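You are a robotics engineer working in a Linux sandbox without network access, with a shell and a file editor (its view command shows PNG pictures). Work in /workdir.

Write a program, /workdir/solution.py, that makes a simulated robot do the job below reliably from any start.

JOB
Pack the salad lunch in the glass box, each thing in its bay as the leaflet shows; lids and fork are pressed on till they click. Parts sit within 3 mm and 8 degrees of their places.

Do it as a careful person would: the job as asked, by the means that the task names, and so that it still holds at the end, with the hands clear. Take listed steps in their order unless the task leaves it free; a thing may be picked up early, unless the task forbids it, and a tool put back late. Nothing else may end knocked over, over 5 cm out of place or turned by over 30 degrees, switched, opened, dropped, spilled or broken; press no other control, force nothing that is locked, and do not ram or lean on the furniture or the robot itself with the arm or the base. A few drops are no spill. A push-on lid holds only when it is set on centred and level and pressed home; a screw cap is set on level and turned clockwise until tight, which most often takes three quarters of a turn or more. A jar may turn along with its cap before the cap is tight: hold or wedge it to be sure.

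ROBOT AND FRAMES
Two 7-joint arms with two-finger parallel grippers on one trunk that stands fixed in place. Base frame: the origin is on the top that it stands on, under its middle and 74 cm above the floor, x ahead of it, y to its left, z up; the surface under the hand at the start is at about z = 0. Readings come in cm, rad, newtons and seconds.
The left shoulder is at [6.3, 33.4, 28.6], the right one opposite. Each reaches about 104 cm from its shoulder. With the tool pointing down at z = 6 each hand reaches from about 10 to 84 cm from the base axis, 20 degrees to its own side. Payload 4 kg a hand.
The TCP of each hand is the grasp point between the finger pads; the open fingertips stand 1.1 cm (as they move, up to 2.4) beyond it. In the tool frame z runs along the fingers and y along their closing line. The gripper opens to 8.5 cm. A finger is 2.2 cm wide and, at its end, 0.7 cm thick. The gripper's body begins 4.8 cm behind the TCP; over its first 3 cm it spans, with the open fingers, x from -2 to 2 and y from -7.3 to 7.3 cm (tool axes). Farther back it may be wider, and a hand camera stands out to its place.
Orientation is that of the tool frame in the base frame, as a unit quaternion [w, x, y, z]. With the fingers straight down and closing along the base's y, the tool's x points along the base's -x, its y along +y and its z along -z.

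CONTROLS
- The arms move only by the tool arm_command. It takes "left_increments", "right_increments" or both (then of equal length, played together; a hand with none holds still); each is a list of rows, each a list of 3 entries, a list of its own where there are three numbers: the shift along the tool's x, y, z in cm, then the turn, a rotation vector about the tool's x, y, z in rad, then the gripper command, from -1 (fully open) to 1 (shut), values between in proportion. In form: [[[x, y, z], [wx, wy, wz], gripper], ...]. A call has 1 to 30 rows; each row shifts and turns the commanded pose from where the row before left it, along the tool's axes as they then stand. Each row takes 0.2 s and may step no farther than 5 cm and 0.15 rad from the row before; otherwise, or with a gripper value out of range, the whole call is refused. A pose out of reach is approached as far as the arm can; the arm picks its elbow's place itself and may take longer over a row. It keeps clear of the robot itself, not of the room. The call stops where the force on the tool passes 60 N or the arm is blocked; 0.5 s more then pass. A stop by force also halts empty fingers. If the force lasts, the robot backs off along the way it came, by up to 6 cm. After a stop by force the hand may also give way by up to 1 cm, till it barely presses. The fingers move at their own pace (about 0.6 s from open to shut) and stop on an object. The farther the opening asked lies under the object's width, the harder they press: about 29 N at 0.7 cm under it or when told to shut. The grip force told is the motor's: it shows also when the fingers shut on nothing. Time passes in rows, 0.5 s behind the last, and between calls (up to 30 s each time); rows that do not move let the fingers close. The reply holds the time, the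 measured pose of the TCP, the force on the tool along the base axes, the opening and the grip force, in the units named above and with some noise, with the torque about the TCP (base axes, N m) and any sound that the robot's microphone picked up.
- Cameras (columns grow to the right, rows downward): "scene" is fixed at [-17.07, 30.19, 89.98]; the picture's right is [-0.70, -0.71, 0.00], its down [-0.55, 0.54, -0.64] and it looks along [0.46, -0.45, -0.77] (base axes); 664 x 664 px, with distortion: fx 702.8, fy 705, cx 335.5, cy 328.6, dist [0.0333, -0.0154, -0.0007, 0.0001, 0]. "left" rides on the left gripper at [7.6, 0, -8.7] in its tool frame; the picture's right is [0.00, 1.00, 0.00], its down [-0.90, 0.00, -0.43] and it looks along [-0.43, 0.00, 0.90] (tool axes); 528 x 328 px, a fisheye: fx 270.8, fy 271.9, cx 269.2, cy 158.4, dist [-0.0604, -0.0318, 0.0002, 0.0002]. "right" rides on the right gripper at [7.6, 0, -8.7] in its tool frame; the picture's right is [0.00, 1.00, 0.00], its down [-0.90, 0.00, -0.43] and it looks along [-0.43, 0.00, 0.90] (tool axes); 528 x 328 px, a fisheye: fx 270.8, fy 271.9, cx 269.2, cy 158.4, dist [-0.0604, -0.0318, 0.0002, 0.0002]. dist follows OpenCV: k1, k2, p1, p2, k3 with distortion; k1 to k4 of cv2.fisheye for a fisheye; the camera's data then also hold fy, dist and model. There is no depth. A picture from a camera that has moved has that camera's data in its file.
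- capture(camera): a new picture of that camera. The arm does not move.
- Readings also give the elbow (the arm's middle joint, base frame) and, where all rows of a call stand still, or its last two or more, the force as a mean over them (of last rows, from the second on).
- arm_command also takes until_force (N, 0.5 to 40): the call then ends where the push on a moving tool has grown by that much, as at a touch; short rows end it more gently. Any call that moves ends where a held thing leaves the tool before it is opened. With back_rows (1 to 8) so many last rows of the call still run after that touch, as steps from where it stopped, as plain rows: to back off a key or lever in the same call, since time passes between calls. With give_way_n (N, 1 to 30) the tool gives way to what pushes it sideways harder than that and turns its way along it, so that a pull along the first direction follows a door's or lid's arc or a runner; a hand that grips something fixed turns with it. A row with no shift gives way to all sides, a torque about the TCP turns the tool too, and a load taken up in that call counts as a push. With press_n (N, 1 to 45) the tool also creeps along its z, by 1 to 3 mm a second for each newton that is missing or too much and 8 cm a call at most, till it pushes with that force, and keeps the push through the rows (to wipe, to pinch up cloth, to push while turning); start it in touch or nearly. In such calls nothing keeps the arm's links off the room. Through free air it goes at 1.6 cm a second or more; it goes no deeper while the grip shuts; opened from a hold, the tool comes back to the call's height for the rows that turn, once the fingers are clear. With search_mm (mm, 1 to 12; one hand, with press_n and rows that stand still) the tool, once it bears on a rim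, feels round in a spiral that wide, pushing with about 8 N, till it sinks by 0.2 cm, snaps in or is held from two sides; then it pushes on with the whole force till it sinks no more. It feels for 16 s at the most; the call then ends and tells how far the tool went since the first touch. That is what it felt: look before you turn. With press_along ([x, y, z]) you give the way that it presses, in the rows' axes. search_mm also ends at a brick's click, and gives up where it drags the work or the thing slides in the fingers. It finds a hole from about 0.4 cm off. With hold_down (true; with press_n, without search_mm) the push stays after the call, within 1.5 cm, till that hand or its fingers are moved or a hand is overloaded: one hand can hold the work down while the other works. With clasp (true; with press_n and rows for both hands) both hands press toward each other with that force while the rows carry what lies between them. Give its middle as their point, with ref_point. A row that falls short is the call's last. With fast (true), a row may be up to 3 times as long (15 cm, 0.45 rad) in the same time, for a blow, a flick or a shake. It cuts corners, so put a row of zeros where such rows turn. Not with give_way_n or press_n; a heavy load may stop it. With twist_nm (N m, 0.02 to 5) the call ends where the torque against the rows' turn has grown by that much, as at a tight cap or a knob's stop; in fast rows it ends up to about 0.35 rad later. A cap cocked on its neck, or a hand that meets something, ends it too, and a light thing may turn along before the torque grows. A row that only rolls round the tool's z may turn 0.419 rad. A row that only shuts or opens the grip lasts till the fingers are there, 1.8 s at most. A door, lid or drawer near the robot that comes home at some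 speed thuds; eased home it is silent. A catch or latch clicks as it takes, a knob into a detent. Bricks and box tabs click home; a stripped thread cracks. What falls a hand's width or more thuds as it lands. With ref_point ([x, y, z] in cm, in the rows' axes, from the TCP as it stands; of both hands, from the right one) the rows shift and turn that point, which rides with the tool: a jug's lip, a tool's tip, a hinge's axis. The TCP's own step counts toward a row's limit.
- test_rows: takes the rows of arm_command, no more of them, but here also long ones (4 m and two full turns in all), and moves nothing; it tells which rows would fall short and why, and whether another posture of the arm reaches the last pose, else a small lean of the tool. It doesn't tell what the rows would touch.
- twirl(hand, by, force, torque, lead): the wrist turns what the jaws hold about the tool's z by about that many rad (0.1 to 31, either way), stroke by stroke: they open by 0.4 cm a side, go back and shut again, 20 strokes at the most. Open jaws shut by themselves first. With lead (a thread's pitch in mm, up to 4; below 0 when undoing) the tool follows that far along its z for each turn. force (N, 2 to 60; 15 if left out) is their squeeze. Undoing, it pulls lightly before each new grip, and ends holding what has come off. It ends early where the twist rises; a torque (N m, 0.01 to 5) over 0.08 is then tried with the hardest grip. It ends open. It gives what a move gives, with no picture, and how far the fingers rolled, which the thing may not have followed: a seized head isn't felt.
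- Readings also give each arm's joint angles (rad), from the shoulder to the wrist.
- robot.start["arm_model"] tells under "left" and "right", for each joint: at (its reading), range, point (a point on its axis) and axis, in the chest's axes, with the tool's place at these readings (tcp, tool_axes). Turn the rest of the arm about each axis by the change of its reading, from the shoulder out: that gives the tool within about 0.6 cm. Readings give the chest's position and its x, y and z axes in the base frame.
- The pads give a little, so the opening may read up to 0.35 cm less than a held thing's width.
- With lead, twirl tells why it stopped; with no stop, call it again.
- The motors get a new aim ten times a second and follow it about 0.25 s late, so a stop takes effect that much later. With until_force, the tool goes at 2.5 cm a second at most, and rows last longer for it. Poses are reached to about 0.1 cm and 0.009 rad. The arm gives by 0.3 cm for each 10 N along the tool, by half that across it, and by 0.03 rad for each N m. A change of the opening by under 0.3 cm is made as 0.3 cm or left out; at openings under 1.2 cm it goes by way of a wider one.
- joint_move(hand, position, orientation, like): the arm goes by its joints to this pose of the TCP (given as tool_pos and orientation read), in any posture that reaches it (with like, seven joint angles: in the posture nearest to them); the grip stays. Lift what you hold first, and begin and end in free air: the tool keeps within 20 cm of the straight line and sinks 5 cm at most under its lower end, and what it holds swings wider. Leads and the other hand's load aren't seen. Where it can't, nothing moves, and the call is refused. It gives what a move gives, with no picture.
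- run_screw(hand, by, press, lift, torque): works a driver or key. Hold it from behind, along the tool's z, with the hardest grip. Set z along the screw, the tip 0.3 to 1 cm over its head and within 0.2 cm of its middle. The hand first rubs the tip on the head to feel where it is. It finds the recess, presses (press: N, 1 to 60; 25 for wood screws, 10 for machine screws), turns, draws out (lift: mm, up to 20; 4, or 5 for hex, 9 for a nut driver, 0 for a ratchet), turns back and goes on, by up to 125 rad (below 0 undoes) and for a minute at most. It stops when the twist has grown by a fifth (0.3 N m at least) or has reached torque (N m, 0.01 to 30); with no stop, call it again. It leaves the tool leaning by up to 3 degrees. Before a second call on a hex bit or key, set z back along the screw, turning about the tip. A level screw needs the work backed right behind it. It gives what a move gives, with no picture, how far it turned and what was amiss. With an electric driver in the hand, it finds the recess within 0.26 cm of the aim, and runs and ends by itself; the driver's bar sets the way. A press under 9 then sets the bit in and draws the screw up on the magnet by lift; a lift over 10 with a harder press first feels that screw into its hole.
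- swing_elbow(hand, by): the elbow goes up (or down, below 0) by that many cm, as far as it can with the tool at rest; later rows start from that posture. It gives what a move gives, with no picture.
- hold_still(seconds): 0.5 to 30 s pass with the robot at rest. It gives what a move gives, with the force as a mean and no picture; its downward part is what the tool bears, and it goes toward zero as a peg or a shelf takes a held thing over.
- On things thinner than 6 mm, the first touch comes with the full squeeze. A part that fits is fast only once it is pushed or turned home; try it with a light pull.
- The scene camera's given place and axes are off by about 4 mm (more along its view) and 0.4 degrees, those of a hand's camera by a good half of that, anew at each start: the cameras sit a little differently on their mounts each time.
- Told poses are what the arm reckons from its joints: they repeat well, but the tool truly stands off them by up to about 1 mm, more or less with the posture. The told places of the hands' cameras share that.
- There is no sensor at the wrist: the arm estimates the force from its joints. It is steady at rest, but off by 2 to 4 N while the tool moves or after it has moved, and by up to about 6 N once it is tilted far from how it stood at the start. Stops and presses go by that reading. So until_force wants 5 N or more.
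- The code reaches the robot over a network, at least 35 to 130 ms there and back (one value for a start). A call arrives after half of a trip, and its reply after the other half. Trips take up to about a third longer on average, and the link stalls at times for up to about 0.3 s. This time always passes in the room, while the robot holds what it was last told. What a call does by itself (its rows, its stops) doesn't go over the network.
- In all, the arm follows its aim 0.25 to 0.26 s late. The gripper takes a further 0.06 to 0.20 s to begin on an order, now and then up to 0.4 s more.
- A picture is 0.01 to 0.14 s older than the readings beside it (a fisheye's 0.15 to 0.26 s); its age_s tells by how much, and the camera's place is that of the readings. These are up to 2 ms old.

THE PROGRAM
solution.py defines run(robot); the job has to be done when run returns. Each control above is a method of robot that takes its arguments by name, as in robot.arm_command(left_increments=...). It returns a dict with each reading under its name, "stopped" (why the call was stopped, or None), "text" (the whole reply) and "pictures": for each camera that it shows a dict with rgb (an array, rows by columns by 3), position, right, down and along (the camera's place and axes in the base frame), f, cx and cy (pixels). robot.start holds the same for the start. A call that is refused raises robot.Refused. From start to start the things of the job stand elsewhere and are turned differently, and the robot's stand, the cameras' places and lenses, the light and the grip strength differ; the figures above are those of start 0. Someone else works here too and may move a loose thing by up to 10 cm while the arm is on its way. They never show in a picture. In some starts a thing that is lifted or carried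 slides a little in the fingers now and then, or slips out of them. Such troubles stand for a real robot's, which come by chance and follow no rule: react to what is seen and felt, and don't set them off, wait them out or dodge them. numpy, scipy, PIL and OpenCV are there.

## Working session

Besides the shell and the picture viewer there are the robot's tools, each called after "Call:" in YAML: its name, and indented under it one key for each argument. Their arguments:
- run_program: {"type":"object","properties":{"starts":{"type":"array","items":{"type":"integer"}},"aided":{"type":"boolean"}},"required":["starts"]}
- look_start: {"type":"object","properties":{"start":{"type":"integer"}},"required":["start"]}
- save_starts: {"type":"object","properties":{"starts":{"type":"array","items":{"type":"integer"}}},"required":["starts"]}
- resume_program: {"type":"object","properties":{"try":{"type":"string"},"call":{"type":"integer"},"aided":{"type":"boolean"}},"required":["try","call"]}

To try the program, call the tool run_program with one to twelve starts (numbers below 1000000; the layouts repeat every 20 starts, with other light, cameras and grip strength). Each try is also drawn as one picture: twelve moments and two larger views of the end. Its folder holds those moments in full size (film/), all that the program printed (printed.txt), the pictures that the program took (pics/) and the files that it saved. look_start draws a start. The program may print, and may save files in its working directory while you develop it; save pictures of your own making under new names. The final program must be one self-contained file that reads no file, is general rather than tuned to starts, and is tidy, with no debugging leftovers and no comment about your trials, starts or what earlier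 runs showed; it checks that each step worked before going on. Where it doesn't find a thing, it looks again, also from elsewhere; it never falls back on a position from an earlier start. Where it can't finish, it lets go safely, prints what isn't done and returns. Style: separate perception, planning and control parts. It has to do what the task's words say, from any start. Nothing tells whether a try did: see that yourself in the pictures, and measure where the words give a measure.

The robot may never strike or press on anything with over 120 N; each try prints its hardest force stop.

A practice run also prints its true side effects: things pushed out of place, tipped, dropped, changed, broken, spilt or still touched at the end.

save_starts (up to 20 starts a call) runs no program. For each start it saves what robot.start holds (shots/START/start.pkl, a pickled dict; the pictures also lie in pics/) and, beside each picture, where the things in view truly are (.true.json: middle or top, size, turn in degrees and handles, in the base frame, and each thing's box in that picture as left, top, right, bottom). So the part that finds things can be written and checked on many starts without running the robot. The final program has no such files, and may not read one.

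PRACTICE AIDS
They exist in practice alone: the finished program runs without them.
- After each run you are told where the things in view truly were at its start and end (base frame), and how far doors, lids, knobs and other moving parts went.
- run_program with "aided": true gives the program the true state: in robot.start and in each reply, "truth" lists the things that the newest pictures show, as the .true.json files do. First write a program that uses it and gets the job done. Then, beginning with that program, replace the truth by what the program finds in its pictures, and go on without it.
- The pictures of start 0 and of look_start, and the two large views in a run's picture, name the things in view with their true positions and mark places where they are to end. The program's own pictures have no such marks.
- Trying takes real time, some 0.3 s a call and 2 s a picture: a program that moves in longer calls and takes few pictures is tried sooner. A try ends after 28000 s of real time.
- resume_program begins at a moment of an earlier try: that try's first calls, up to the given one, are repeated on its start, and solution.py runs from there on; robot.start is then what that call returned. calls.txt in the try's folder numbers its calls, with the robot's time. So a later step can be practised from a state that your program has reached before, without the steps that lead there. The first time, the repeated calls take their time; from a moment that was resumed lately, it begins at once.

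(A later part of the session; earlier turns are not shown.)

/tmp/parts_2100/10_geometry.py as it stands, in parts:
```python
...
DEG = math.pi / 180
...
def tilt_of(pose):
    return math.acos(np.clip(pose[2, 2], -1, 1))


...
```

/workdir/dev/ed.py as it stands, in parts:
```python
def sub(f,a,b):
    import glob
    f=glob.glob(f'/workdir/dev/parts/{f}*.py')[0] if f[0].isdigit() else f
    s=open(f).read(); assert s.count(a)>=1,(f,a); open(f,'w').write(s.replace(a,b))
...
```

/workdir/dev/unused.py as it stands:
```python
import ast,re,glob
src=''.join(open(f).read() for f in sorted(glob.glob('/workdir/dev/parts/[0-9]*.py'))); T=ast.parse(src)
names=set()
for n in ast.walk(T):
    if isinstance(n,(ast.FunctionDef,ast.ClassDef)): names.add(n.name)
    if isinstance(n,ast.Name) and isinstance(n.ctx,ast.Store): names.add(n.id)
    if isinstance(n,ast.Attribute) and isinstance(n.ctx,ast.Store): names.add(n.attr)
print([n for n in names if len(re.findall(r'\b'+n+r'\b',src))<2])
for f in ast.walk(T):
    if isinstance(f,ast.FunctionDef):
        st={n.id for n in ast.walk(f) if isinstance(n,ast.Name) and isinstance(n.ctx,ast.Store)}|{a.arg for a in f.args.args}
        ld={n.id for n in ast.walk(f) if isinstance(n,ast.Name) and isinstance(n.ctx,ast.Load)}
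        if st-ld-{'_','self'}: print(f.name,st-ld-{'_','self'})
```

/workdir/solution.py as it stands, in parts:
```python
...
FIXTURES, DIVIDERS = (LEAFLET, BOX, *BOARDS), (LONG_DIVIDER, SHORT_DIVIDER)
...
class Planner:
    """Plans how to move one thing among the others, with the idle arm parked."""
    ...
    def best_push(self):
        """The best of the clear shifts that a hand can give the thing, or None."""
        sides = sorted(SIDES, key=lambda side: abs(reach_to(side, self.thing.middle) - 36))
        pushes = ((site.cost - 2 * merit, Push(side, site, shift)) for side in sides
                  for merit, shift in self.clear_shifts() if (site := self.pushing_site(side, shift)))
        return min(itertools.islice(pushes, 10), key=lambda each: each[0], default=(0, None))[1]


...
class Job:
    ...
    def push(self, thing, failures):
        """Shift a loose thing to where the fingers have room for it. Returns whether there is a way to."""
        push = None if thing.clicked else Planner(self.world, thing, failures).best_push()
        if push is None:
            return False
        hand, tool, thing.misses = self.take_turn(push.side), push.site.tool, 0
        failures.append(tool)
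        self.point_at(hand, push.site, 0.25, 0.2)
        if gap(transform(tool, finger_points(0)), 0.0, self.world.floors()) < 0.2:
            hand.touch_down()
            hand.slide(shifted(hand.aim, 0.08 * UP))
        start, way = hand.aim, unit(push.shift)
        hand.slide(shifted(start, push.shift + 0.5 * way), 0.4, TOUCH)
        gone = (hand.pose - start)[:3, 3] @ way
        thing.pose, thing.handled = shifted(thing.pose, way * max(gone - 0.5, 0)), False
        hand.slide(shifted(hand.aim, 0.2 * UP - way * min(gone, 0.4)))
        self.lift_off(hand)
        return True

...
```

```bash
cd /workdir; sed -n 1,60p runs/055_start1065/log.txt | cut -c1-260; sed -n 150,215p runs/055_start1065/calls.txt | cut -c1-170
```

```text
#58 ready [array([-0.06,  0.07,  0.5 , -0.  , -0.  , -0.  ]), array([-0.03,  0.25,  0.1 ,  0.  ,  0.  ,  0.  ])]
#67 measure long divider True [17, 18] (0.75, 184) [31.64 40.61  3.6 ] err [-0.06  0.01 -0.  ] y-0 t0/0
#67 plan long divider left  w1.1 final cost 0.0+0.2+0.0 lean 0/0 open 3.1/1.8 0.0s
#75   grip True 1.13 29.2 last look 19 (0.5, 100) err [-0.06  0.   -0.  ] y-0 t0/0
#81   follow glass box True [20] (0.85, 193) err [-0.08 -0.05 -0.05] y0 t0/0
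#84     touch [0.06 0.02 1.12] z 5.90
#85     touch [0.06 0.02 1.12] z 5.90
#85   let go off [0.05 0.02 0.52] 1.13 29.4
#95 measure long divider True [21, 22] (0.69, 181) [29.44  5.04  3.1 ] err [-0.06  0.04  0.  ] y-0 t0/0
#102 measure short divider True [23, 24] (0.72, 150) [30.12 30.1   3.6 ] err [-0.08 -0.   -0.  ] y-0 t0/0
#102 plan short divider left  w0.3 final cost 0.3+0.0+0.0 lean 10/10 open 2.3/1.5 0.0s
#110   grip True 0.31 25.8 last look 25 (0.56, 99) err [-0.08  0.02 -0.  ] y-0 t0/0
#116   follow glass box True [26] (0.56, 99) err [-0.07 -0.03 -0.05] y0 t0/0
#122     touch [ 0.   -0.01  1.27] z 6.04
#123     touch [ 0.   -0.01  1.26] z 6.03
#123   let go off [ 0.   -0.01  0.66] 0.31 25.3
#133 measure short divider True [27, 28] (0.71, 86) [34.29  5.07  3.1 ] err [-0.11 -0.03  0.  ] y0 t0/0
#140 measure short divider True [29, 30] (0.74, 150) [30.87 35.34  3.6 ] err [-0.03 -0.06  0.  ] y-0 t0/0
#140 plan short divider left  w0.3 final cost 0.3+0.0+0.0 lean 10/10 open 2.3/1.5 0.0s
#148   grip True 0.31 25.3 last look 31 (0.68, 99) err [-0.03 -0.04  0.  ] y-0 t0/0
#150   ! arm_command stopped in row 4 (left hand): the held thing left the tool; the commanded pose is now the measured one
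#150 >> Trying again, since the arm stopped: stopped in row 4 (left hand): the held thing left the tool; the commanded pose is now the measured one.
#161 search short divider True [32, 33, 34] [30.88 35.36  3.6 ] err [-0.02 -0.04  0.  ] y-0 t0/0
#168 measure short divider True [35, 36] (0.67, 150) [30.91 35.34  3.6 ] err [ 0.01 -0.06 -0.  ] y-0 t0/0
#168 plan short divider left  w0.3 final cost 0.0+0.4+0.1 lean 0/0 open 2.3/1.5 0.0s
#176   grip True 0.31 25.5 last look 37 (0.65, 98) err [ 0.   -0.09 -0.  ] y-0 t0/0
#177   ! arm_command stopped in row 7 (left hand): the held thing left the tool; the commanded pose is now the measured one
#177 >> Trying again, since the arm stopped: stopped in row 7 (left hand): the held thing left the tool; the commanded pose is now the measured one.
#189 search short divider True [38, 39, 40] [30.29 35.65  3.65] err [-0.01 -0.05  0.05] y-0 t7/7
#196 measure short divider True [41, 42] (0.76, 154) [30.27 35.67  3.52] err [-0.03 -0.03 -0.08] y-0 t7/7
#196 plan short divider left  w0.3 final cost 0.0+0.2+0.1 lean 7/0 open 2.3/1.5 0.0s
#196 PUSH ('left', array([1.32, 8.9 , 0.  ]), array([30.01, 33.89,  4.77]), array([ 0.,  0., -1.])) 4.0s
#211 measure short divider True [43, 44] (0.76, 156) [31.58 44.69  3.66] err [-0.02 -0.11  0.06] y0 t8/7
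#211   follow lettuce False [43, 44] (0.0, 49) err [-2.01 -8.78 -0.  ] y176 t0/0
#211 search lettuce True [43, 44] [28.69 33.37  3.1 ] err [-0.01 -0.03 -0.  ] y-1 t0/0
#211 plan short divider left  w0.3 final cost 0.0+0.0+0.1 lean 8/0 open 2.3/1.5 0.0s
#219   grip True 0.35 25.2 last look 45 (0.62, 97) err [-0.01 -0.1   0.06] y0 t8/7
#225   follow glass box True [46] (0.57, 203) err [-0.06 -0.07 -0.05] y0 t0/0
#231     touch [ 0.02 -0.02  0.67] z 5.47
#231   let go off [ 0.03 -0.03  0.07] 0.31 25.1
#241 measure short divider True [47, 48] (0.79, 95) [24.57  5.01  3.1 ] err [-0.03  0.01  0.  ] y-0 t0/0
#241   follow egg False [47, 48] (0.08, 98) err [-2.28 -8.1   0.  ] y-4 t0/0
#241 search egg True [47, 48] [20.91 29.56  2.3 ] err [0.01 0.06 0.  ] y0 t0/0
#248 measure lettuce True [49, 50] (0.76, 150) [28.7  33.39  3.1 ] err [ 0.   -0.01 -0.  ] y-0 t0/0
#248 plan lettuce left  w5.5 final cost 1.3+0.1+0.9 lean 20/20 open 7.5/6.2 0.7s
#256   grip True 5.38 7.6 last look 51 (0.55, 100) err [ 0.01 -0.08 -0.  ] y-1 t0/0
#262   follow glass box True [52] (0.46, 155) err [-0.1   0.03 -0.05] y0 t0/0
#265   let go off [-0.01  0.01  0.06] 5.38 7.6
#275 measure lettuce True [53, 54] (0.49, 146) [34.18  2.1   2.6 ] err [-0.02 -0.    0.  ] y-0 t0/0
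#282 measure egg True [55, 56] (0.86, 159) [20.9  29.53  2.3 ] err [ 0.    0.03 -0.  ] y0 t0/0
#282   follow fork False [55, 56] (0.22, 149) err [-1.24 -7.2   0.29] y178 t38/0
#282 search fork True [55, 56] [21.84 44.64  1.65] err [ 0.04 -0.06 -0.05] y1 t0/0
#282 plan egg right  w5.5 final cost 0.2+0.2+0.9 lean 0/0 open 7.5/6.2 0.5s
#293   grip True 5.5 5.1 last look 57 (0.78, 119) err [-0.03  0.09 -0.  ] y1 t0/0
#299   follow glass box True [58] (0.78, 119) err [-0.08 -0.02 -0.05] y0 t0/0
#302   let go off [ 0.05 -0.05  0.11] 5.5 4.5
#312 measure egg True [59, 60] (0.82, 170) [34.28  8.09  1.8 ] err [-0.02 -0.01  0.  ] y0 t0/0
#312   follow board False [59, 60] (0.22, 43) 
#312 search board False [59, 60]  
#342 search board True [66, 67, 68] [29.75 39.37  0.6 ] 
150 299.2 s arm_command
151 300.4 s arm_command
152 302.1 s arm_command
153 303.8 s joint_move
154 304.9 s hold_still
155 305.0 s capture
156 310.8 s joint_move
157 311.9 s hold_still
158 312.0 s capture
159 323.1 s joint_move
160 324.2 s hold_still
161 324.3 s capture
162 326.3 s arm_command
163 327.8 s joint_move
164 328.9 s hold_still
165 329.0 s capture
166 333.8 s joint_move
167 334.9 s hold_still
168 335.0 s capture
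169 336.8 s arm_command
170 344.7 s joint_move
171 347.8 s arm_command
172 348.8 s hold_still
173 348.9 s capture
174 349.7 s arm_command
175 352.9 s arm_command
176 354.6 s arm_command
177 356.8 s arm_command
178 357.9 s arm_command
179 358.9 s arm_command
180 360.7 s arm_command
181 364.6 s joint_move
182 365.7 s hold_still
183 365.8 s capture
184 371.8 s joint_move
185 372.9 s hold_still
186 372.9 s capture
187 378.9 s joint_move
188 380.0 s hold_still
189 380.0 s capture
190 382.5 s arm_command
191 384.3 s joint_move
192 385.4 s hold_still
193 385.4 s capture
194 390.4 s joint_move
195 391.5 s hold_still
196 391.6 s capture
197 397.4 s arm_command
198 404.3 s joint_move
199 408.4 s arm_command
200 410.6 s arm_command
201 416.0 s arm_command
202 416.7 s arm_command
203 418.5 s arm_command
204 419.7 s arm_command
205 421.3 s arm_command
206 423.6 s joint_move
207 424.7 s hold_still
208 424.8 s capture
209 430.1 s joint_move
210 431.1 s hold_still
211 431.2 s capture
212 433.5 s arm_command
213 435.5 s joint_move
214 438.4 s arm_command
215 439.5 s hold_still
```

```bash
cd /workdir/dev; cat > /tmp/e.py <<'EOF'
from ed import *
sub('70','''        """Shift a loose thing to where the fingers have room for it. Returns whether there is a way to."""
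        push = None if thing.clicked else Planner(self.world, thing, failures).best_push()
''','''        """Shift a loose thing to where the fingers have room for it. Returns whether there is a way to.

        A divider that stands is not loose: it would take its rail or the box along.
        """
        fast = thing.clicked or thing.kind in DIVIDERS and tilt_of(thing.pose) < 30 * DEG
        push = None if fast else Planner(self.world, thing, failures).best_push()
''')
EOF
python3 - < /tmp/e.py; grep -n "def tilt_of" -A3 parts/10_geometry.py; awk 'length>120' parts/*.py; python3 unused.py; ./build.sh final; cp ../solution.py /tmp/solution_056.py; grep -n -i "debug\|inject\|truth\|open(" ../solution.py | head
```

```text
92:def tilt_of(pose):
93-    return math.acos(np.clip(pose[2, 2], -1, 1))
94-
95-
[]
2307 ../solution.py
```

Call:
run_program:
  starts: [200,201,202,203,204,205,206,207,208,209,210,211]
  aided: false

```text
start 200: the program ran to its end; ended at 1138 s after 580 calls; force stops 0; side effects: none; picture: runs/056_start200/film.png
truly, at the start (base frame, cm): glass lunch box middle [29.4, -9.6, 3.2], turned 170.0 degrees; long divider middle [34.8, 28.0, 3.6], turned 1.0 degrees; short divider middle [34.9, 22.7, 3.6], turned 1.0 degrees; short divider middle [34.9, 17.4, 3.6], turned 1.0 degrees; lettuce chunk middle [37.0, 7.8, 3.1], turned 16.0 degrees; boiled egg half middle [29.4, 4.4, 2.3], turned 101.0 degrees; dressing pot middle [22.6, -25.6, 2.9], turned -91.0 degrees; bacon pot middle [22.5, -33.1, 2.9], turned -91.0 degrees; pot lid middle [19.9, -41.8, 1.8], turned -26.0 degrees; pot lid middle [29.9, -32.5, 1.8], turned 86.0 degrees; lunch box lid middle [38.6, -48.5, 2.6], turned -147.0 degrees; travel fork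 middle [24.5, 22.2, 1.7], turned -87.0 degrees; lunch leaflet middle [58.3, -11.8, 13.3], turned -89.0 degrees; prep board middle [32.9, 17.5, 1.1], turned -89.0 degrees
truly, at the end (base frame, cm): glass lunch box middle [29.4, -9.6, 3.2], turned 170.0 degrees; lunch box lid middle [29.4, -9.6, 7.1], turned 170.0 degrees; travel fork middle [29.4, -9.6, 8.2], turned -10.0 degrees; prep board middle [31.3, -37.7, 0.6], turned -91.0 degrees
Trying again, since the arm stopped: stopped in row 6 (right hand): the held thing left the tool; the commanded pose is now the measured one.
The lunch is packed.

start 201: the program ran to its end; ended at 1025 s after 502 calls; force stops 0; side effects: none; picture: runs/056_start201/film.png
truly, at the start (base frame, cm): glass lunch box middle [28.2, -1.8, 3.2], turned -170.0 degrees; long divider middle [37.0, 38.9, 3.6], turned -8.0 degrees; short divider middle [36.2, 33.7, 3.6], turned -8.0 degrees; short divider middle [35.5, 28.4, 3.6], turned -8.0 degrees; lettuce chunk middle [44.8, 16.7, 2.8], turned -15.0 degrees; boiled egg half middle [23.1, 18.2, 2.3], turned -51.0 degrees; dressing pot middle [23.1, -16.0, 2.9], turned -90.0 degrees; bacon pot middle [23.1, -23.5, 2.9], turned -90.0 degrees; pot lid middle [13.6, -25.0, 0.6], turned 154.0 degrees; pot lid middle [24.2, -31.2, 1.8], turned 83.0 degrees; lunch box lid middle [40.8, -33.8, 2.6], turned 27.0 degrees; travel fork middle [25.9, 34.7, 1.7], turned -96.0 degrees; prep board middle [31.9, -28.0, 0.6], turned -90.0 degrees; lunch leaflet middle [60.5, 2.5, 13.3], turned -89.0 degrees; prep board middle [33.5, 28.8, 1.1], turned -98.0 degrees
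truly, at the end (base frame, cm): glass lunch box middle [28.2, -1.8, 3.2], turned -170.0 degrees; long divider middle [28.2, -1.8, 3.1], turned -80.0 degrees; short divider middle [23.4, -2.7, 3.1], turned 10.0 degrees; boiled egg half middle [32.4, 2.0, 1.8], turned -170.0 degrees; dressing pot middle [24.0, -5.9, 2.4], turned 41.0 degrees; pot lid middle [24.0, -5.9, 3.9], turned 3.0 degrees; lunch box lid middle [28.2, -1.8, 7.1], turned -170.0 degrees; travel fork middle [28.2, -1.8, 8.2], turned -170.0 degrees
The lunch is packed.

start 202: the program ran to its end; ended at 1028 s after 514 calls; force stops 0; side effects: none; picture: runs/056_start202/film.png
truly, at the start (base frame, cm): glass lunch box middle [28.9, 10.5, 3.2], turned -90.0 degrees; long divider middle [33.9, 49.1, 3.6], turned 2.0 degrees; short divider middle [34.1, 43.8, 3.6], turned 2.0 degrees; short divider middle [34.4, 38.5, 3.6], turned 2.0 degrees; lettuce chunk middle [39.4, 27.3, 3.1], turned 83.0 degrees; boiled egg half middle [29.1, 25.9, 2.3], turned -133.0 degrees; dressing pot middle [37.0, -3.7, 2.9], turned 81.0 degrees; bacon pot middle [26.9, -9.2, 2.9], turned -116.0 degrees; pot lid middle [8.4, -16.3, 0.6], turned 154.0 degrees; pot lid middle [28.9, -18.9, 1.8], turned -164.0 degrees; lunch box lid middle [42.9, -26.1, 2.4], turned 92.0 degrees; travel fork middle [23.8, 43.0, 1.7], turned -86.0 degrees; lunch leaflet middle [59.0, 13.9, 13.3], turned -93.0 degrees; prep board middle [32.9, -18.0, 0.6], turned -93.0 degrees; prep board middle [32.4, 38.5, 1.1], turned -88.0 degrees
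truly, at the end (base frame, cm): lunch box lid middle [28.9, 10.5, 7.1], turned -90.0 degrees; travel fork middle [28.9, 10.5, 8.2], turned -90.0 degrees; prep board middle [32.4, 38.5, 1.1], turned -88.0 degrees
The lunch is packed.

start 203: the program ran to its end; ended at 1013 s after 502 calls; force stops 0; side effects: none; picture: runs/056_start203/film.png
truly, at the start (base frame, cm): glass lunch box middle [28.4, 4.7, 3.2], turned -162.0 degrees; long divider middle [30.6, 46.3, 3.6], turned -8.0 degrees; short divider middle [29.9, 41.0, 3.6], turned -8.0 degrees; short divider middle [29.2, 35.8, 3.6], turned -8.0 degrees; lettuce chunk middle [37.0, 26.7, 3.1], turned -44.0 degrees; boiled egg half middle [22.8, 23.4, 2.3], turned -3.0 degrees; dressing pot middle [18.1, -11.0, 2.9], turned -90.0 degrees; bacon pot middle [20.0, -26.6, 2.9], turned -1.0 degrees; pot lid middle [8.1, -23.4, 0.6], turned -155.0 degrees; pot lid middle [18.1, -34.6, 1.8], turned -90.0 degrees; lunch box lid middle [31.7, -23.0, 2.6], turned -90.0 degrees; travel fork middle [19.5, 42.0, 1.7], turned -95.0 degrees; lunch leaflet middle [54.4, 4.9, 13.3], turned -90.0 degrees; prep board middle [26.9, -23.0, 0.6], turned -90.0 degrees; prep board middle [27.3, 36.1, 1.1], turned -98.0 degrees
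truly, at the end (base frame, cm): glass lunch box middle [28.4, 4.7, 3.2], turned -162.0 degrees; short divider middle [23.8, 3.2, 3.1], turned 18.0 degrees; lettuce chunk middle [34.0, 3.2, 2.6], turned -163.0 degrees; dressing pot middle [24.9, 0.2, 2.4], turned -20.0 degrees; pot lid middle [24.9, 0.2, 3.9], turned 86.0 degrees; lunch box lid middle [28.4, 4.7, 7.1], turned 18.0 degrees; travel fork middle [28.4, 4.7, 8.2], turned -162.0 degrees; prep board middle [27.3, 36.1, 1.1], turned -98.0 degrees
The lunch is packed.

start 204: the program ran to its end; ended at 1274 s after 594 calls; force stops 0; side effects: none; picture: runs/056_start204/film.png
truly, at the start (base frame, cm): glass lunch box middle [23.2, 6.8, 3.2], turned -165.0 degrees; long divider middle [33.4, 44.2, 3.6], turned 9.0 degrees; short divider middle [34.3, 38.9, 3.6], turned 9.0 degrees; short divider middle [35.2, 33.7, 3.6], turned 9.0 degrees; lettuce chunk middle [43.7, 19.1, 2.6], turned -140.0 degrees; boiled egg half middle [38.8, 27.4, 2.3], turned 24.0 degrees; dressing pot middle [37.8, -4.0, 2.1], turned 25.0 degrees; bacon pot middle [25.2, -6.0, 2.3], turned -163.0 degrees; pot lid middle [8.6, -21.4, 0.6], turned -29.0 degrees; pot lid middle [23.1, -34.6, 1.8], turned -90.0 degrees; lunch box lid middle [38.7, -29.6, 2.6], turned 77.0 degrees; travel fork middle [24.1, 36.8, 1.7], turned -78.0 degrees; prep board middle [31.9, -23.0, 0.6], turned -90.0 degrees; lunch leaflet middle [59.5, 7.0, 13.3], turned -87.0 degrees; prep board middle [33.2, 33.5, 1.1], turned -81.0 degrees
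truly, at the end (base frame, cm): glass lunch box middle [23.2, 6.8, 3.2], turned -166.0 degrees; long divider middle [23.3, 6.8, 3.1], turned -75.0 degrees; short divider middle [18.5, 5.6, 3.1], turned 14.0 degrees; lettuce chunk middle [28.7, 4.9, 2.6], turned -166.0 degrees; dressing pot middle [19.3, 2.6, 2.4], turned 110.0 degrees; pot lid middle [19.3, 2.6, 3.9], turned -100.0 degrees; lunch box lid middle [23.2, 6.8, 7.1], turned -166.0 degrees; travel fork middle [23.2, 6.8, 8.2], turned -166.0 degrees; prep board middle [33.2, 33.5, 1.1], turned -81.0 degrees
Trying again, since the fork has moved.
Trying again, since the arm stopped: stopped (right hand): the held thing left the tool; the commanded pose is now the measured one.
The lunch is packed.

start 205: the program ran to its end; ended at 1032 s after 532 calls; force stops 0; side effects: none; picture: runs/056_start205/film.png
truly, at the start (base frame, cm): glass lunch box middle [29.5, 5.1, 3.2], turned -180.0 degrees; long divider middle [31.7, 40.6, 3.6], turned -8.0 degrees; short divider middle [30.9, 35.4, 3.6], turned -8.0 degrees; short divider middle [30.2, 30.1, 3.6], turned -8.0 degrees; lettuce chunk middle [26.7, 24.7, 3.1], turned 179.0 degrees; boiled egg half middle [18.7, 21.4, 2.3], turned 98.0 degrees; dressing pot middle [18.1, -11.0, 2.9], turned -90.0 degrees; bacon pot middle [18.1, -18.5, 2.9], turned -90.0 degrees; pot lid middle [18.1, -26.4, 1.8], turned -90.0 degrees; pot lid middle [18.1, -34.6, 1.8], turned -90.0 degrees; lunch box lid middle [34.5, -31.0, 2.6], turned 12.0 degrees; travel fork middle [20.5, 36.5, 1.7], turned -96.0 degrees; lunch leaflet middle [54.0, 2.8, 13.3], turned -89.0 degrees; prep board middle [28.2, 30.5, 1.1], turned -98.0 degrees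; prep board middle [26.9, -23.0, 0.6], turned -90.0 degrees
truly, at the end (base frame, cm): glass lunch box middle [29.5, 5.1, 3.2], turned -180.0 degrees; dressing pot middle [24.6, 1.8, 2.4], turned -10.0 degrees; pot lid middle [24.6, 1.8, 3.9], turned -86.0 degrees; lunch box lid middle [29.5, 5.1, 7.1], turned -180.0 degrees; travel fork middle [29.5, 5.1, 8.2], turned -179.0 degrees
The lunch is packed.

start 206: the program ran to its end; ended at 1212 s after 575 calls; force stops 0; side effects: none; picture: runs/056_start206/film.png
truly, at the start (base frame, cm): glass lunch box middle [27.1, -0.2, 3.2], turned -93.0 degrees; long divider middle [36.8, 39.5, 3.6], turned -5.0 degrees; short divider middle [36.3, 34.2, 3.6], turned -5.0 degrees; short divider middle [35.8, 29.0, 3.6], turned -5.0 degrees; lettuce chunk middle [42.8, 12.8, 2.7], turned -173.0 degrees; boiled egg half middle [38.8, 22.0, 2.3], turned -103.0 degrees; dressing pot middle [23.1, -16.0, 2.9], turned -90.0 degrees; bacon pot middle [23.1, -23.5, 2.9], turned -90.0 degrees; pot lid middle [18.8, -30.7, 1.5], turned -59.0 degrees; pot lid middle [23.1, -39.6, 1.8], turned -90.0 degrees; lunch box lid middle [36.7, -28.0, 2.6], turned -90.0 degrees; travel fork middle [25.9, 34.8, 1.7], turned -93.0 degrees; lunch leaflet middle [58.8, -3.1, 13.3], turned -90.0 degrees; prep board middle [31.9, -28.0, 0.6], turned -90.0 degrees; prep board middle [33.9, 29.2, 1.1], turned -95.0 degrees
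truly, at the end (base frame, cm): glass lunch box middle [27.1, -0.2, 3.2], turned -93.0 degrees; short divider middle [27.4, 4.7, 3.1], turned -93.0 degrees; boiled egg half middle [24.1, 4.8, 1.8], turned -94.0 degrees; bacon pot middle [23.6, -4.8, 2.4], turned -106.0 degrees; pot lid middle [23.6, -4.8, 3.9], turned -174.0 degrees; lunch box lid middle [27.1, -0.2, 7.1], turned 87.0 degrees; travel fork middle [27.1, -0.2, 8.2], turned -93.0 degrees
Trying again, since the fork has moved.
The lunch is packed.

start 207: the program ran to its end; ended at 1172 s after 587 calls; force stops 0; side effects: none; picture: runs/056_start207/film.png
truly, at the start (base frame, cm): glass lunch box middle [29.1, -9.4, 3.2], turned 9.0 degrees; long divider middle [33.9, 28.5, 3.6], turned 0.0 degrees; short divider middle [33.9, 23.2, 3.6], turned 0.0 degrees; short divider middle [33.9, 17.9, 3.6], turned 0.0 degrees; lettuce chunk middle [37.5, 6.2, 3.1], turned -108.0 degrees; boiled egg half middle [26.0, 2.7, 1.8], turned 125.0 degrees; dressing pot middle [41.8, -26.3, 2.9], turned -178.0 degrees; bacon pot middle [25.8, -32.8, 2.9], turned 69.0 degrees; pot lid middle [16.5, -40.1, 0.6], turned -47.0 degrees; pot lid middle [23.1, -49.6, 1.8], turned -90.0 degrees; lunch box lid middle [39.2, -48.1, 2.6], turned 151.0 degrees; travel fork middle [23.1, 32.6, 1.7], turned 74.0 degrees; lunch leaflet middle [58.5, -5.5, 13.3], turned -86.0 degrees; prep board middle [31.9, -38.0, 0.6], turned -90.0 degrees; prep board middle [31.9, 18.0, 1.1], turned -90.0 degrees
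truly, at the end (base frame, cm): glass lunch box middle [29.1, -9.4, 3.2], turned 9.0 degrees; pot lid middle [24.8, -13.4, 3.9], turned 16.0 degrees; lunch box lid middle [29.1, -9.4, 7.1], turned -170.0 degrees; travel fork middle [29.1, -9.4, 8.2], turned -170.0 degrees; prep board middle [31.9, -38.0, 0.6], turned -90.0 degrees
Trying again, since the arm stopped: stopped in row 5 (left hand): the held thing left the tool; the commanded pose is now the measured one.
The lunch is packed.

start 208: the program ran to its end; ended at 1061 s after 526 calls; force stops 0; side effects: none; picture: runs/056_start208/film.png
truly, at the start (base frame, cm): glass lunch box middle [23.5, 13.3, 3.2], turned -10.0 degrees; long divider middle [33.9, 48.5, 3.6], turned 0.0 degrees; short divider middle [33.9, 43.2, 3.6], turned 0.0 degrees; short divider middle [33.9, 37.9, 3.6], turned 0.0 degrees; lettuce chunk middle [44.5, 34.1, 2.8], turned -20.0 degrees; boiled egg half middle [29.7, 30.2, 2.3], turned 86.0 degrees; dressing pot middle [42.7, -1.3, 2.3], turned -23.0 degrees; bacon pot middle [31.9, -8.2, 2.9], turned 160.0 degrees; pot lid middle [23.3, -18.3, 1.8], turned -97.0 degrees; pot lid middle [22.7, -28.9, 1.8], turned -93.0 degrees; lunch box lid middle [42.4, -21.6, 2.6], turned -180.0 degrees; travel fork middle [23.5, 42.8, 1.7], turned -88.0 degrees; lunch leaflet middle [58.5, 8.3, 13.3], turned -90.0 degrees; prep board middle [32.1, -17.8, 0.6], turned -93.0 degrees; prep board middle [31.9, 38.0, 1.1], turned -90.0 degrees
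truly, at the end (base frame, cm): glass lunch box middle [23.5, 13.3, 3.2], turned -10.0 degrees; long divider middle [23.4, 13.3, 3.1], turned -100.0 degrees; short divider middle [18.7, 14.2, 3.1], turned -10.0 degrees; lettuce chunk middle [19.3, 17.3, 2.6], turned -10.0 degrees; boiled egg half middle [18.1, 11.0, 1.8], turned -10.0 degrees; dressing pot middle [28.9, 15.5, 2.4], turned 25.0 degrees; pot lid middle [28.9, 15.5, 3.9], turned -39.0 degrees; lunch box lid middle [23.5, 13.3, 7.1], turned 170.0 degrees; travel fork middle [23.5, 13.3, 8.2], turned -10.0 degrees; prep board middle [31.9, 37.9, 1.1], turned -90.0 degrees
Trying again, since the pot lid has moved.
Trying again, since the pot lid is not where it was.
The lunch is packed.

start 209: the program ran to its end; ended at 1299 s after 500 calls; force stops 0; side effects: none; picture: runs/056_start209/film.png
truly, at the start (base frame, cm): glass lunch box middle [29.4, -8.2, 3.2], turned -171.0 degrees; long divider middle [34.4, 28.8, 3.6], turned -2.0 degrees; short divider middle [34.2, 23.5, 3.6], turned -2.0 degrees; short divider middle [34.1, 18.2, 3.6], turned -2.0 degrees; lettuce chunk middle [44.8, 13.3, 2.7], turned -84.0 degrees; boiled egg half middle [23.1, 7.2, 2.3], turned 73.0 degrees; dressing pot middle [23.6, -21.6, 2.4], turned 123.0 degrees; bacon pot middle [23.1, -33.5, 2.9], turned -90.0 degrees; pot lid middle [19.0, -42.2, 1.6], turned 82.0 degrees; pot lid middle [23.1, -49.6, 1.8], turned -90.0 degrees; lunch box lid middle [39.9, -46.4, 2.6], turned -125.0 degrees; travel fork middle [23.8, 23.5, 1.7], turned -90.0 degrees; lunch leaflet middle [59.4, -2.1, 13.3], turned -91.0 degrees; prep board middle [31.9, -38.0, 0.6], turned -90.0 degrees
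truly, at the end (base frame, cm): glass lunch box middle [29.4, -8.2, 3.2], turned -171.0 degrees; long divider middle [29.4, -8.2, 3.1], turned -80.0 degrees; short divider middle [24.5, -9.1, 3.1], turned -170.0 degrees; short divider middle [34.2, -7.5, 3.1], turned -170.0 degrees; lettuce chunk middle [34.7, -10.6, 2.6], turned -171.0 degrees; boiled egg half middle [33.7, -4.4, 1.8], turned -171.0 degrees; dressing pot middle [25.2, -12.2, 2.4], turned -69.0 degrees; bacon pot middle [24.1, -5.9, 2.4], turned -52.0 degrees; pot lid middle [11.7, -35.8, 0.6], turned 83.0 degrees; pot lid middle [23.1, -49.6, 1.8], turned -90.0 degrees; lunch box lid middle [39.9, -46.4, 2.6], turned -125.0 degrees; travel fork middle [23.8, 23.5, 1.7], turned -90.0 degrees; prep board middle [31.9, -38.0, 0.6], turned -90.0 degrees
Trying again, since the pot lid has moved.
Trying again, since the pot lid is not where it was.
Trying again, since the pot lid cannot be gripped where it is.
Trying again, since the pot lid cannot be gripped where it is.
Trying again, since the pot lid cannot be gripped where it is.
Trying again, since the pot lid cannot be gripped where it is.
Trying again, since the pot lid cannot be gripped where it is.
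Trying again, since the pot lid cannot be gripped where it is.
Trying again, since the pot lid cannot be gripped where it is.
Trying again, since the pot lid cannot be gripped where it is.
Trying again, since the pot lid cannot be gripped where it is.
Trying again, since the pot lid cannot be gripped where it is.
Trying again, since the pot lid cannot be gripped where it is.
Trying again, since the pot lid cannot be gripped where it is.
Trying again, since the pot lid cannot be gripped where it is.
Trying again, since the pot lid cannot be gripped where it is.
Trying again, since the pot lid cannot be gripped where it is.
Trying again, since the pot lid cannot be gripped where it is.
Trying again, since the pot lid cannot be gripped where it is.
Trying again, since the pot lid cannot be gripped where it is.
Giving up, since the pot lid cannot be gripped where it is. Not packed: pot lid, pot lid, box lid, fork.

start 210: the program ran to its end; ended at 1130 s after 558 calls; force stops 0; side effects: none; picture: runs/056_start210/film.png
truly, at the start (base frame, cm): glass lunch box middle [32.4, 0.4, 3.2], turned 7.0 degrees; long divider middle [33.9, 38.5, 3.6], turned 0.0 degrees; short divider middle [33.9, 33.2, 3.6], turned 0.0 degrees; short divider middle [33.9, 27.9, 3.6], turned 0.0 degrees; lettuce chunk middle [40.2, 22.7, 3.1], turned -113.0 degrees; boiled egg half middle [26.4, 17.4, 2.3], turned 73.0 degrees; dressing pot middle [23.1, -16.0, 2.9], turned -90.0 degrees; bacon pot middle [43.0, -14.0, 2.9], turned 134.0 degrees; pot lid middle [15.3, -25.3, 0.6], turned -171.0 degrees; pot lid middle [23.1, -39.6, 1.8], turned -90.0 degrees; lunch box lid middle [38.2, -37.7, 2.6], turned -84.0 degrees; travel fork middle [23.0, 24.7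, 1.7], turned 177.0 degrees; lunch leaflet middle [59.2, 4.0, 13.3], turned -93.0 degrees; prep board middle [31.9, -28.0, 0.6], turned -90.0 degrees; prep board middle [31.9, 28.0, 1.1], turned -90.0 degrees
truly, at the end (base frame, cm): glass lunch box middle [32.4, 0.4, 3.2], turned 7.0 degrees; long divider middle [32.4, 0.4, 3.1], turned -83.0 degrees; short divider middle [27.5, -0.2, 3.1], turned -173.0 degrees; boiled egg half middle [36.7, 4.1, 1.8], turned -174.0 degrees; dressing pot middle [28.0, -3.4, 2.4], turned 3.0 degrees; bacon pot middle [27.2, 3.1, 2.4], turned 64.0 degrees; pot lid middle [27.2, 3.1, 3.9], turned -103.0 degrees; lunch box lid middle [32.4, 0.4, 7.1], turned 7.0 degrees; travel fork middle [32.4, 0.4, 8.2], turned -173.0 degrees
Trying again, since the egg has moved.
Trying again, since the egg is not where it was.
The lunch is packed.

start 211: the program ran to its end; ended at 1214 s after 581 calls; force stops 0; side effects: none; picture: runs/056_start211/film.png
truly, at the start (base frame, cm): glass lunch box middle [32.8, 11.0, 3.2], turned 13.0 degrees; long divider middle [33.9, 48.5, 3.6], turned 0.0 degrees; short divider middle [33.9, 43.2, 3.6], turned 0.0 degrees; short divider middle [33.9, 37.9, 3.6], turned 0.0 degrees; lettuce chunk middle [45.1, 31.7, 2.7], turned 164.0 degrees; boiled egg half middle [29.9, 32.2, 2.3], turned 163.0 degrees; dressing pot middle [23.1, -6.0, 2.9], turned -90.0 degrees; bacon pot middle [33.1, 0.4, 2.1], turned -27.0 degrees; pot lid middle [15.4, -20.5, 0.6], turned 102.0 degrees; pot lid middle [23.1, -29.6, 1.8], turned -90.0 degrees; lunch box lid middle [43.5, -23.1, 2.6], turned -158.0 degrees; travel fork middle [22.8, 47.5, 1.7], turned -78.0 degrees; lunch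 leaflet middle [60.0, 11.6, 13.3], turned -89.0 degrees; prep board middle [31.9, 38.0, 1.1], turned -90.0 degrees; prep board middle [31.9, -18.0, 0.6], turned -90.0 degrees
truly, at the end (base frame, cm): glass lunch box middle [32.8, 11.0, 3.2], turned 13.0 degrees; lunch box lid middle [32.8, 11.0, 7.1], turned 13.0 degrees; travel fork middle [32.8, 11.0, 8.2], turned -167.0 degrees; prep board middle [31.9, 38.0, 1.1], turned -90.0 degrees
Trying again, since the pot lid has moved.
Trying again, since the pot lid is not where it was.
The lunch is packed.
```

View /workdir/runs/056_start209/film.png

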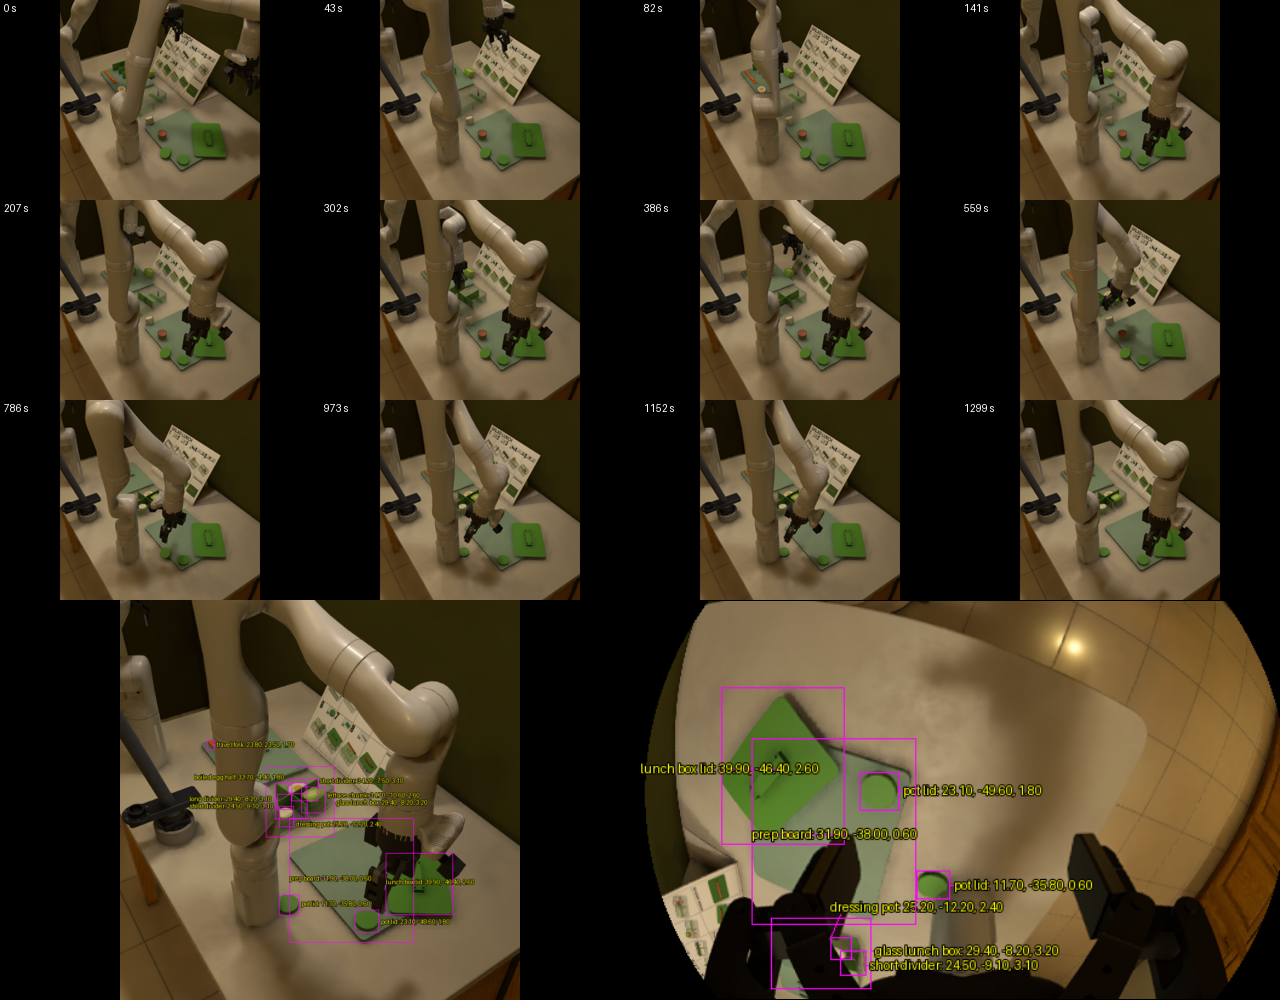

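```bash
cd /workdir/dev; cat parts/12_robotmodel.py parts/41_paths.py; ls /workdir/runs/056_start209 /workdir/runs/056_start209/pics | head -40; cat u1.py
```

```text
# =============================================================================================
# The robot's shape and reach
# =============================================================================================

SIDES = ("left", "right")
OUTWARD = {"left": 1, "right": -1}
OTHER_SIDE = {"left": "right", "right": "left"}
SHOULDERS = {side: np.array([6.0, 33.0 * sign, 28.6]) for side, sign in OUTWARD.items()}
UPPER_ARM, FOREARM, WRIST_TO_TCP = 42.1, 31.4, 30.95
WRIST_REACH = (24.9, 72.7)
JOINT_LIMITS = np.array([2.9, 2.1, 2.9, 2.53, 2.9, 1.97, 2.9])
SWIVELS = (0.0, 0.35, -0.35, 0.7, -0.7)
FULLY_OPEN = 8.5
ARM_RADIUS = 5.0
SWING_MARGIN = 2.0
CAMERA_MOUNT = frame((7.56, 0, -8.73), about_y(-25.45 * DEG) @ about_z(math.pi / 2))

TABLE = [block(400, 400, -20, 0)]
# The mast, its foot and its cross bar, and the room behind it, through which no arm gets.
MAST = [block(5, 5, 0, 110, 2.5), block(10, 10, 0, 7, 5), block(20, 8, 6, 11, 2, x=-1), block(30, 2, 35, 110, x=-15)]
COLUMNS = {side: block(9.6, 9.6, 0, 33, 4.8, *SHOULDERS[side][:2]) for side in SIDES}

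Posture = namedtuple("Posture", "joints elbow wrist strain")
Stop = namedtuple("Stop", "tool posture")


def joint_signs(side):
    sign = OUTWARD[side]
    return np.array([-sign, 1, sign, 1, sign, 1, sign])


def solve_posture(side, tool, swivel):
    """The joint angles for a tool pose, with the elbow swivelled from straight up, or None."""
    shoulder, wrist = SHOULDERS[side], tool[:3, 3] - WRIST_TO_TCP * tool[:3, 2]
    span = np.linalg.norm(wrist - shoulder)
    if not WRIST_REACH[0] <= span <= WRIST_REACH[1]:
        return None
    line = (wrist - shoulder) / span
    along = (UPPER_ARM ** 2 - FOREARM ** 2 + span ** 2) / (2 * span)
    upward = unit(UP - line[2] * line)
    outward = math.cos(swivel) * upward + math.sin(swivel) * np.cross(line, upward)
    elbow = shoulder + along * line + math.sqrt(UPPER_ARM ** 2 - along ** 2) * outward
    upper = (elbow - shoulder) / UPPER_ARM
    ahead = math.copysign(1, upper[:2] @ line[:2])
    angles = [math.atan2(ahead * upper[1], ahead * upper[0]), ahead * math.acos(min(upper[2], 1))]
    axes = about_z(angles[0]) @ about_y(angles[1])
    for link in (wrist - elbow, tool[:3, 2]):
        x, y, z = axes.T @ link
        angles += [math.atan2(y, x), math.atan2(math.hypot(x, y), z)]
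        axes = axes @ about_z(angles[-2]) @ about_y(angles[-1])
    x, y, _ = -axes.T @ tool[:3, 0]
    joints = np.array(angles + [math.atan2(y, x)]) * joint_signs(side)
    if (abs(joints) > JOINT_LIMITS).any() or joints[5] < 0.25:
        return None
    strain = (abs(swivel) + 2 * max(abs(joints[6]) - 2.5, 0) + 0.2 * max(span - 70.5, 0)
              + 0.2 * max(26.5 - span, 0) + max(0.5 - joints[5], 0))
    return Posture(joints, elbow, wrist, strain)


def posture_at(side, joints):
    """The tool pose and the posture for joint angles."""
    angles = joints * joint_signs(side)
    axes, points = np.eye(3), [SHOULDERS[side]]
    for index, length in enumerate((UPPER_ARM, FOREARM, WRIST_TO_TCP)):
        axes = axes @ about_z(angles[2 * index]) @ about_y(angles[2 * index + 1])
        points.append(points[-1] + length * axes[:, 2])
    tool = frame(points[3], axes @ about_z(angles[6] + math.pi))
    return tool, Posture(joints, points[1], points[2], 0.0)


def arm_balls(side, posture):
    share = np.linspace(0, 1, 9)[:, None]
    upper = SHOULDERS[side] + share * (posture.elbow - SHOULDERS[side])
    return np.vstack([upper, posture.elbow + share * (posture.wrist - posture.elbow)])


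def tip_reach(opening):
    """How far the fingertips stand beyond the TCP."""
    return math.sqrt(5.75 ** 2 - (opening / 2 - 0.57) ** 2) - 3.3


@functools.lru_cache(maxsize=256)
def finger_points(opening):
    """Points on the surface of both fingers, in the tool frame."""
    sections = [(0.0, 1.1, 0.7), (0.5, 1.1, 0.95), (1.0, 1.1, 1.25), (1.7, 1.1, 1.3),
                (2.4, 1.1, 1.3), (3.1, 1.1, 1.3), (3.8, 1.3, 1.4), (4.4, 1.9, 2.6), (5.1, 2.0, 3.05)]
    tip = tip_reach(opening)
    return np.array([(x * half, side * (opening / 2 + y * thick), tip - back)
                     for back, half, thick in sections for side in (-1, 1)
                     for x in (-1, -0.5, 0, 0.5, 1) for y in np.linspace(0, 1, 3 if thick < 2 else 6)])


def gripper_parts(opening):
    """Convex parts of the gripper that its own camera sees, as points in the tool frame."""
    fingers, tip = finger_points(opening), tip_reach(opening)
    parts = [np.array([(x, y, z) for x in (-2, 2) for y in (-3.5, 3.5) for z in (-6.1, -7)])]
    for side in (-1, 1):
        finger = fingers[fingers[:, 1] * side > 0]
        pad, knuckle = finger[finger[:, 2] > tip - 4], finger[finger[:, 2] < tip - 3.5]
        links = [(x, side * y, -6.2) for x in (-2, 2) for y in (1.0, 7.0)]
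        parts += [pad, np.vstack([knuckle, links])]
    return parts


def hand_balls():
    """Balls (x, y, z, radius) that cover the hand behind its fingers, in the tool frame."""
    balls = [(0, y, -5.8, 1.9) for y in (-5.2, -3, 3, 5.2)] + [(0, y, -8, 2.2) for y in (-4.5, 4.5)]
    balls += [(0, 0, z, 3.9) for z in (-10, -13)] + [(0, 0, z, 4.6) for z in range(-17, -32, -4)]
    balls += [(8.4, 0, -10.4, 3.2), (5, 0, -12.5, 2.2)] + [(5.5, y, -16, 2.6) for y in (-3, 0, 3)]
    return np.array(balls, float)


HAND_BALLS = hand_balls()


# =============================================================================================
# Planning: ways through the air
# =============================================================================================

HANDY = 56.0
CLUTTER = [block(64, 130, 0, 7, x=28)]
LEAFLET_ZONE = [block(30, 100, 0, top, x=x) for top, x in ((10, 56), (19, 61), (28, 66))]
DETOURS = np.array([(0, 0, 6), (0, 0, 14), (0, 0, 24), (-8, 0, 6), (8, 0, 6)])
JOINT_WEIGHTS = np.array([1, 1.5, 0.7, 1, 0.5, 0.5, 0.25])


def reach_to(side, point):
    return math.dist(point[:2], SHOULDERS[side][:2])


def postures(side, tool):
    """The postures that reach a tool pose, the easiest first."""
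    found = (solve_posture(side, tool, swivel) for swivel in SWIVELS)
    return sorted((posture for posture in found if posture), key=lambda posture: posture.strain)


def arm_solids(side, joints):
    """An arm as an obstacle for the other one."""
    tool, posture = posture_at(side, joints)
    middles = np.vstack([arm_balls(side, posture)[1::2], transform(tool, [(0, 0, -20), (0, 0, -8)])])
    return [Solid(frame(middle), (12, 12, 12), 6) for middle in middles]


def hand_gap(tool, solids):
    return gap(transform(tool, HAND_BALLS[:, :3]), HAND_BALLS[:, 3], solids)


def arm_gap(side, posture, solids):
    return gap(arm_balls(side, posture)[3:], ARM_RADIUS, solids)


def clearances(side, joints, fingers, solids):
    """How far arm, hand and the given points of the tool frame are from each of the solids."""
    tool, posture = posture_at(side, joints)
    arm = arm_balls(side, posture)[3:]
    points = np.vstack([transform(tool, fingers), transform(tool, HAND_BALLS[:, :3]), arm])
    radii = np.r_[np.zeros(len(fingers)), HAND_BALLS[:, 3], np.full(len(arm), ARM_RADIUS)]
    return np.array([(solid.distance(points) - radii).min() for solid in solids])


def swings_clear(side, start, end, fingers, solids, margins):
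    """Whether a move by the joints from one posture to another keeps the margins from the solids."""
    steps = max(3, int(abs(end - start).max() / 0.12))
    return all((clearances(side, start + share * (end - start), fingers, solids) > margins).all()
               for share in np.linspace(0, 1, steps + 1)[1:-1])


@functools.lru_cache(maxsize=None)
def hubs(side):
    """Postures with the fingers down, spread over the arm's room."""
    spots = ((32, 48), (34, 14), (20, 12), (14, 18), (4, 18), (34, -10))
    tools = [frame((x, y * OUTWARD[side], z), tool_axes(yaw * DEG * OUTWARD[side]))
             for x, y in spots for z in (22, 36) for yaw in (180, 90, -90)]
    return [posture for tool in tools for posture in postures(side, tool)[:1]]


def pieces(side, start, end):
    """The stops of a move by the joints, so many that the tool goes nearly straight between them."""
    middle = (start + end) / 2
    first, halfway, last = (posture_at(side, joints)[0][:3, 3] for joints in (start, middle, end))
    if math.dist(halfway, (first + last) / 2) < 12 and halfway[2] > min(first[2], last[2]) - 3.5:
        return [Stop(*posture_at(side, end))]
    return pieces(side, start, middle) + pieces(side, middle, end)


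def route(side, start, stop, fingers, solids, trail=()):
    """The stops of a clear way from the joint angles at the start to a last stop, or None.

    The shortest way is sought over hubs, poses near its ends and the trail along which the arm came,
    leaving out legs that prove blocked.
    """
    nodes, clear = [start, stop.posture.joints], set()
    margins = np.minimum(SWING_MARGIN, np.min([clearances(side, each, fingers, solids) for each in nodes], 0) - 0.3)
    if swings_clear(side, *nodes, fingers, solids, margins):
        return pieces(side, *nodes)[:-1] + [stop]
    detours = [posture for tool in (posture_at(side, start)[0], stop.tool) for shift in DETOURS
               for posture in postures(side, shifted(tool, shift))[:3]]
    nodes += [joints for joints in [posture.joints for posture in detours + hubs(side)] + list(trail)
              if (clearances(side, joints, fingers, solids) > margins).all()]
    lengths = cdist(nodes * JOINT_WEIGHTS, nodes * JOINT_WEIGHTS) + 0.3
    for _ in range(600):
        distances, following = dijkstra(lengths, indices=1, return_predecessors=True)
        if math.isinf(distances[0]):
            break
        legs = [(0, following[0])]
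        while legs[-1][1] != 1:
            legs.append((legs[-1][1], following[legs[-1][1]]))
        for a, b in (leg for leg in legs if leg not in clear):
            if not swings_clear(side, nodes[a], nodes[b], fingers, solids, margins):
                lengths[a, b] = lengths[b, a] = math.inf
                break
            clear.add((a, b))
        else:
            return [each for a, b in legs for each in pieces(side, nodes[a], nodes[b])][:-1] + [stop]
    return None


def viewing_pose(target, azimuth, slant, distance):
    """The tool pose at which the hand's camera sees the target in the clear part of its picture."""
    axes = tool_axes(azimuth, slant - 17 * DEG)
    camera = target - distance * tool_axes(azimuth, slant)[:, 2]
    return frame(camera - axes @ CAMERA_MOUNT[:3, 3], axes)


def viewpoints(side, target, distance, slants, fingers, solids):
    """For each azimuth from which the hand can look at the target, a stop from which it does."""
    found = {}
    for azimuth, slant in itertools.product(np.arange(-180, 180, 20) * DEG, slants):
        tool = viewing_pose(target, azimuth, slant * DEG, distance)
        for posture in [] if azimuth in found else postures(side, tool)[:2]:
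            if azimuth not in found and posture.strain < 0.8 and clearances(
                    side, posture.joints, fingers, solids).min() > SWING_MARGIN + 0.3:
                found[azimuth] = Stop(tool, posture)
    return found


def next_azimuth(stops, used, joints):
    """The viewpoint that adds most to those used so far, without a needless swing of the arm."""
    def cost(azimuth):
        apart = min((abs(wrapped(azimuth - other)) for other in used), default=math.pi)
        posture = stops[azimuth].posture
        return posture.strain + 0.15 * abs(posture.joints - joints).max() + 3 * max(0, 1.6 - apart)
    return min(stops, key=cost)


def easy_stop(side, tool):
    return Stop(tool, postures(side, tool)[0])


def parking_stop(side):
    return easy_stop(side, frame((16, 63 * OUTWARD[side], 30), tool_axes(-110 * DEG * OUTWARD[side])))


def survey_stop(side, x, y, height):
    """A stop at which the camera looks down from above a point."""
    axes = tool_axes(math.pi, -12 * DEG)
    return easy_stop(side, frame((x, y, height) - axes @ CAMERA_MOUNT[:3, 3], axes))
/workdir/runs/056_start209:
calls.txt
film
film.png
pics
printed.txt
solution.py

/workdir/runs/056_start209/pics:
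000_left.json
000_left.png
000_right.json
000_right.png
000_scene.json
000_scene.png
007_left.json
007_left.png
010_left.json
010_left.png
014_left.json
014_left.png
023_right.json
023_right.png
026_right.json
026_right.png
030_right.json
030_right.png
034_right.json
034_right.png
038_right.json
038_right.png
042_right.json
042_right.png
046_right.json
046_right.png
050_right.json
050_right.png
058_left.json
058_left.png
062_left.json
from lib import *
import json
def uload(run,name,cams):
    j=json.load(open(f'/workdir/runs/{run}/pics/{name}.json')); j['rgb']=cv2.imread(f'/workdir/runs/{run}/pics/{name}.png')[...,::-1].copy()
    side=name.split('_')[1]
    R=np.array([j['right'],j['down'],j['along']]).T; Rc=np.array([[0,1,0],[-.9,0,-.43],[-.43,0,.9]]).T
    u,_,vt=np.linalg.svd(R@Rc.T); Rt=u@vt
    tool=frame(np.array(j['position'])-Rt@(7.6,0,-8.7),Rt)
    v=View(j,cams[side],tool,8.5); v.name=name; v.side=side
    ps=postures(side,tool)
    if ps: v.covers=[Cover(q,None) for q in arm_solids(side,ps[0].joints)[:4]]
    return v
if __name__=='__main__':
    cams={s:Camera() for s in SIDES}; run='048_start142'
    vs=[uload(run,n,cams) for n in '007_right 010_right 014_right 023_left 026_left 030_left'.split()]
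    for s in SIDES: cams[s].balance([v for v in vs if v.side==s]); print(cams[s].white)
    more=[uload(run,n,cams) for n in '098_left 234_left 237_left'.split()]
    ims=[]
    for v in [vs[3],vs[4]]+more[:2]:
        ims+=[v.rgb,v.layer('yolk')[...,3]*255,v.layer('pale')[...,3]*255]
        p=v.project(np.array([[29.1,25.9,3.4]])); c=v.sample(v.smooth,p[None])[0,0]; r,g,b=(c+DARK_LEVEL)/v.camera.white
        gr,gb=math.log(g/r),math.log(g/b); print(v.name,c,gr,gb,gr+.38*gb)
    mont(ims,3)
```

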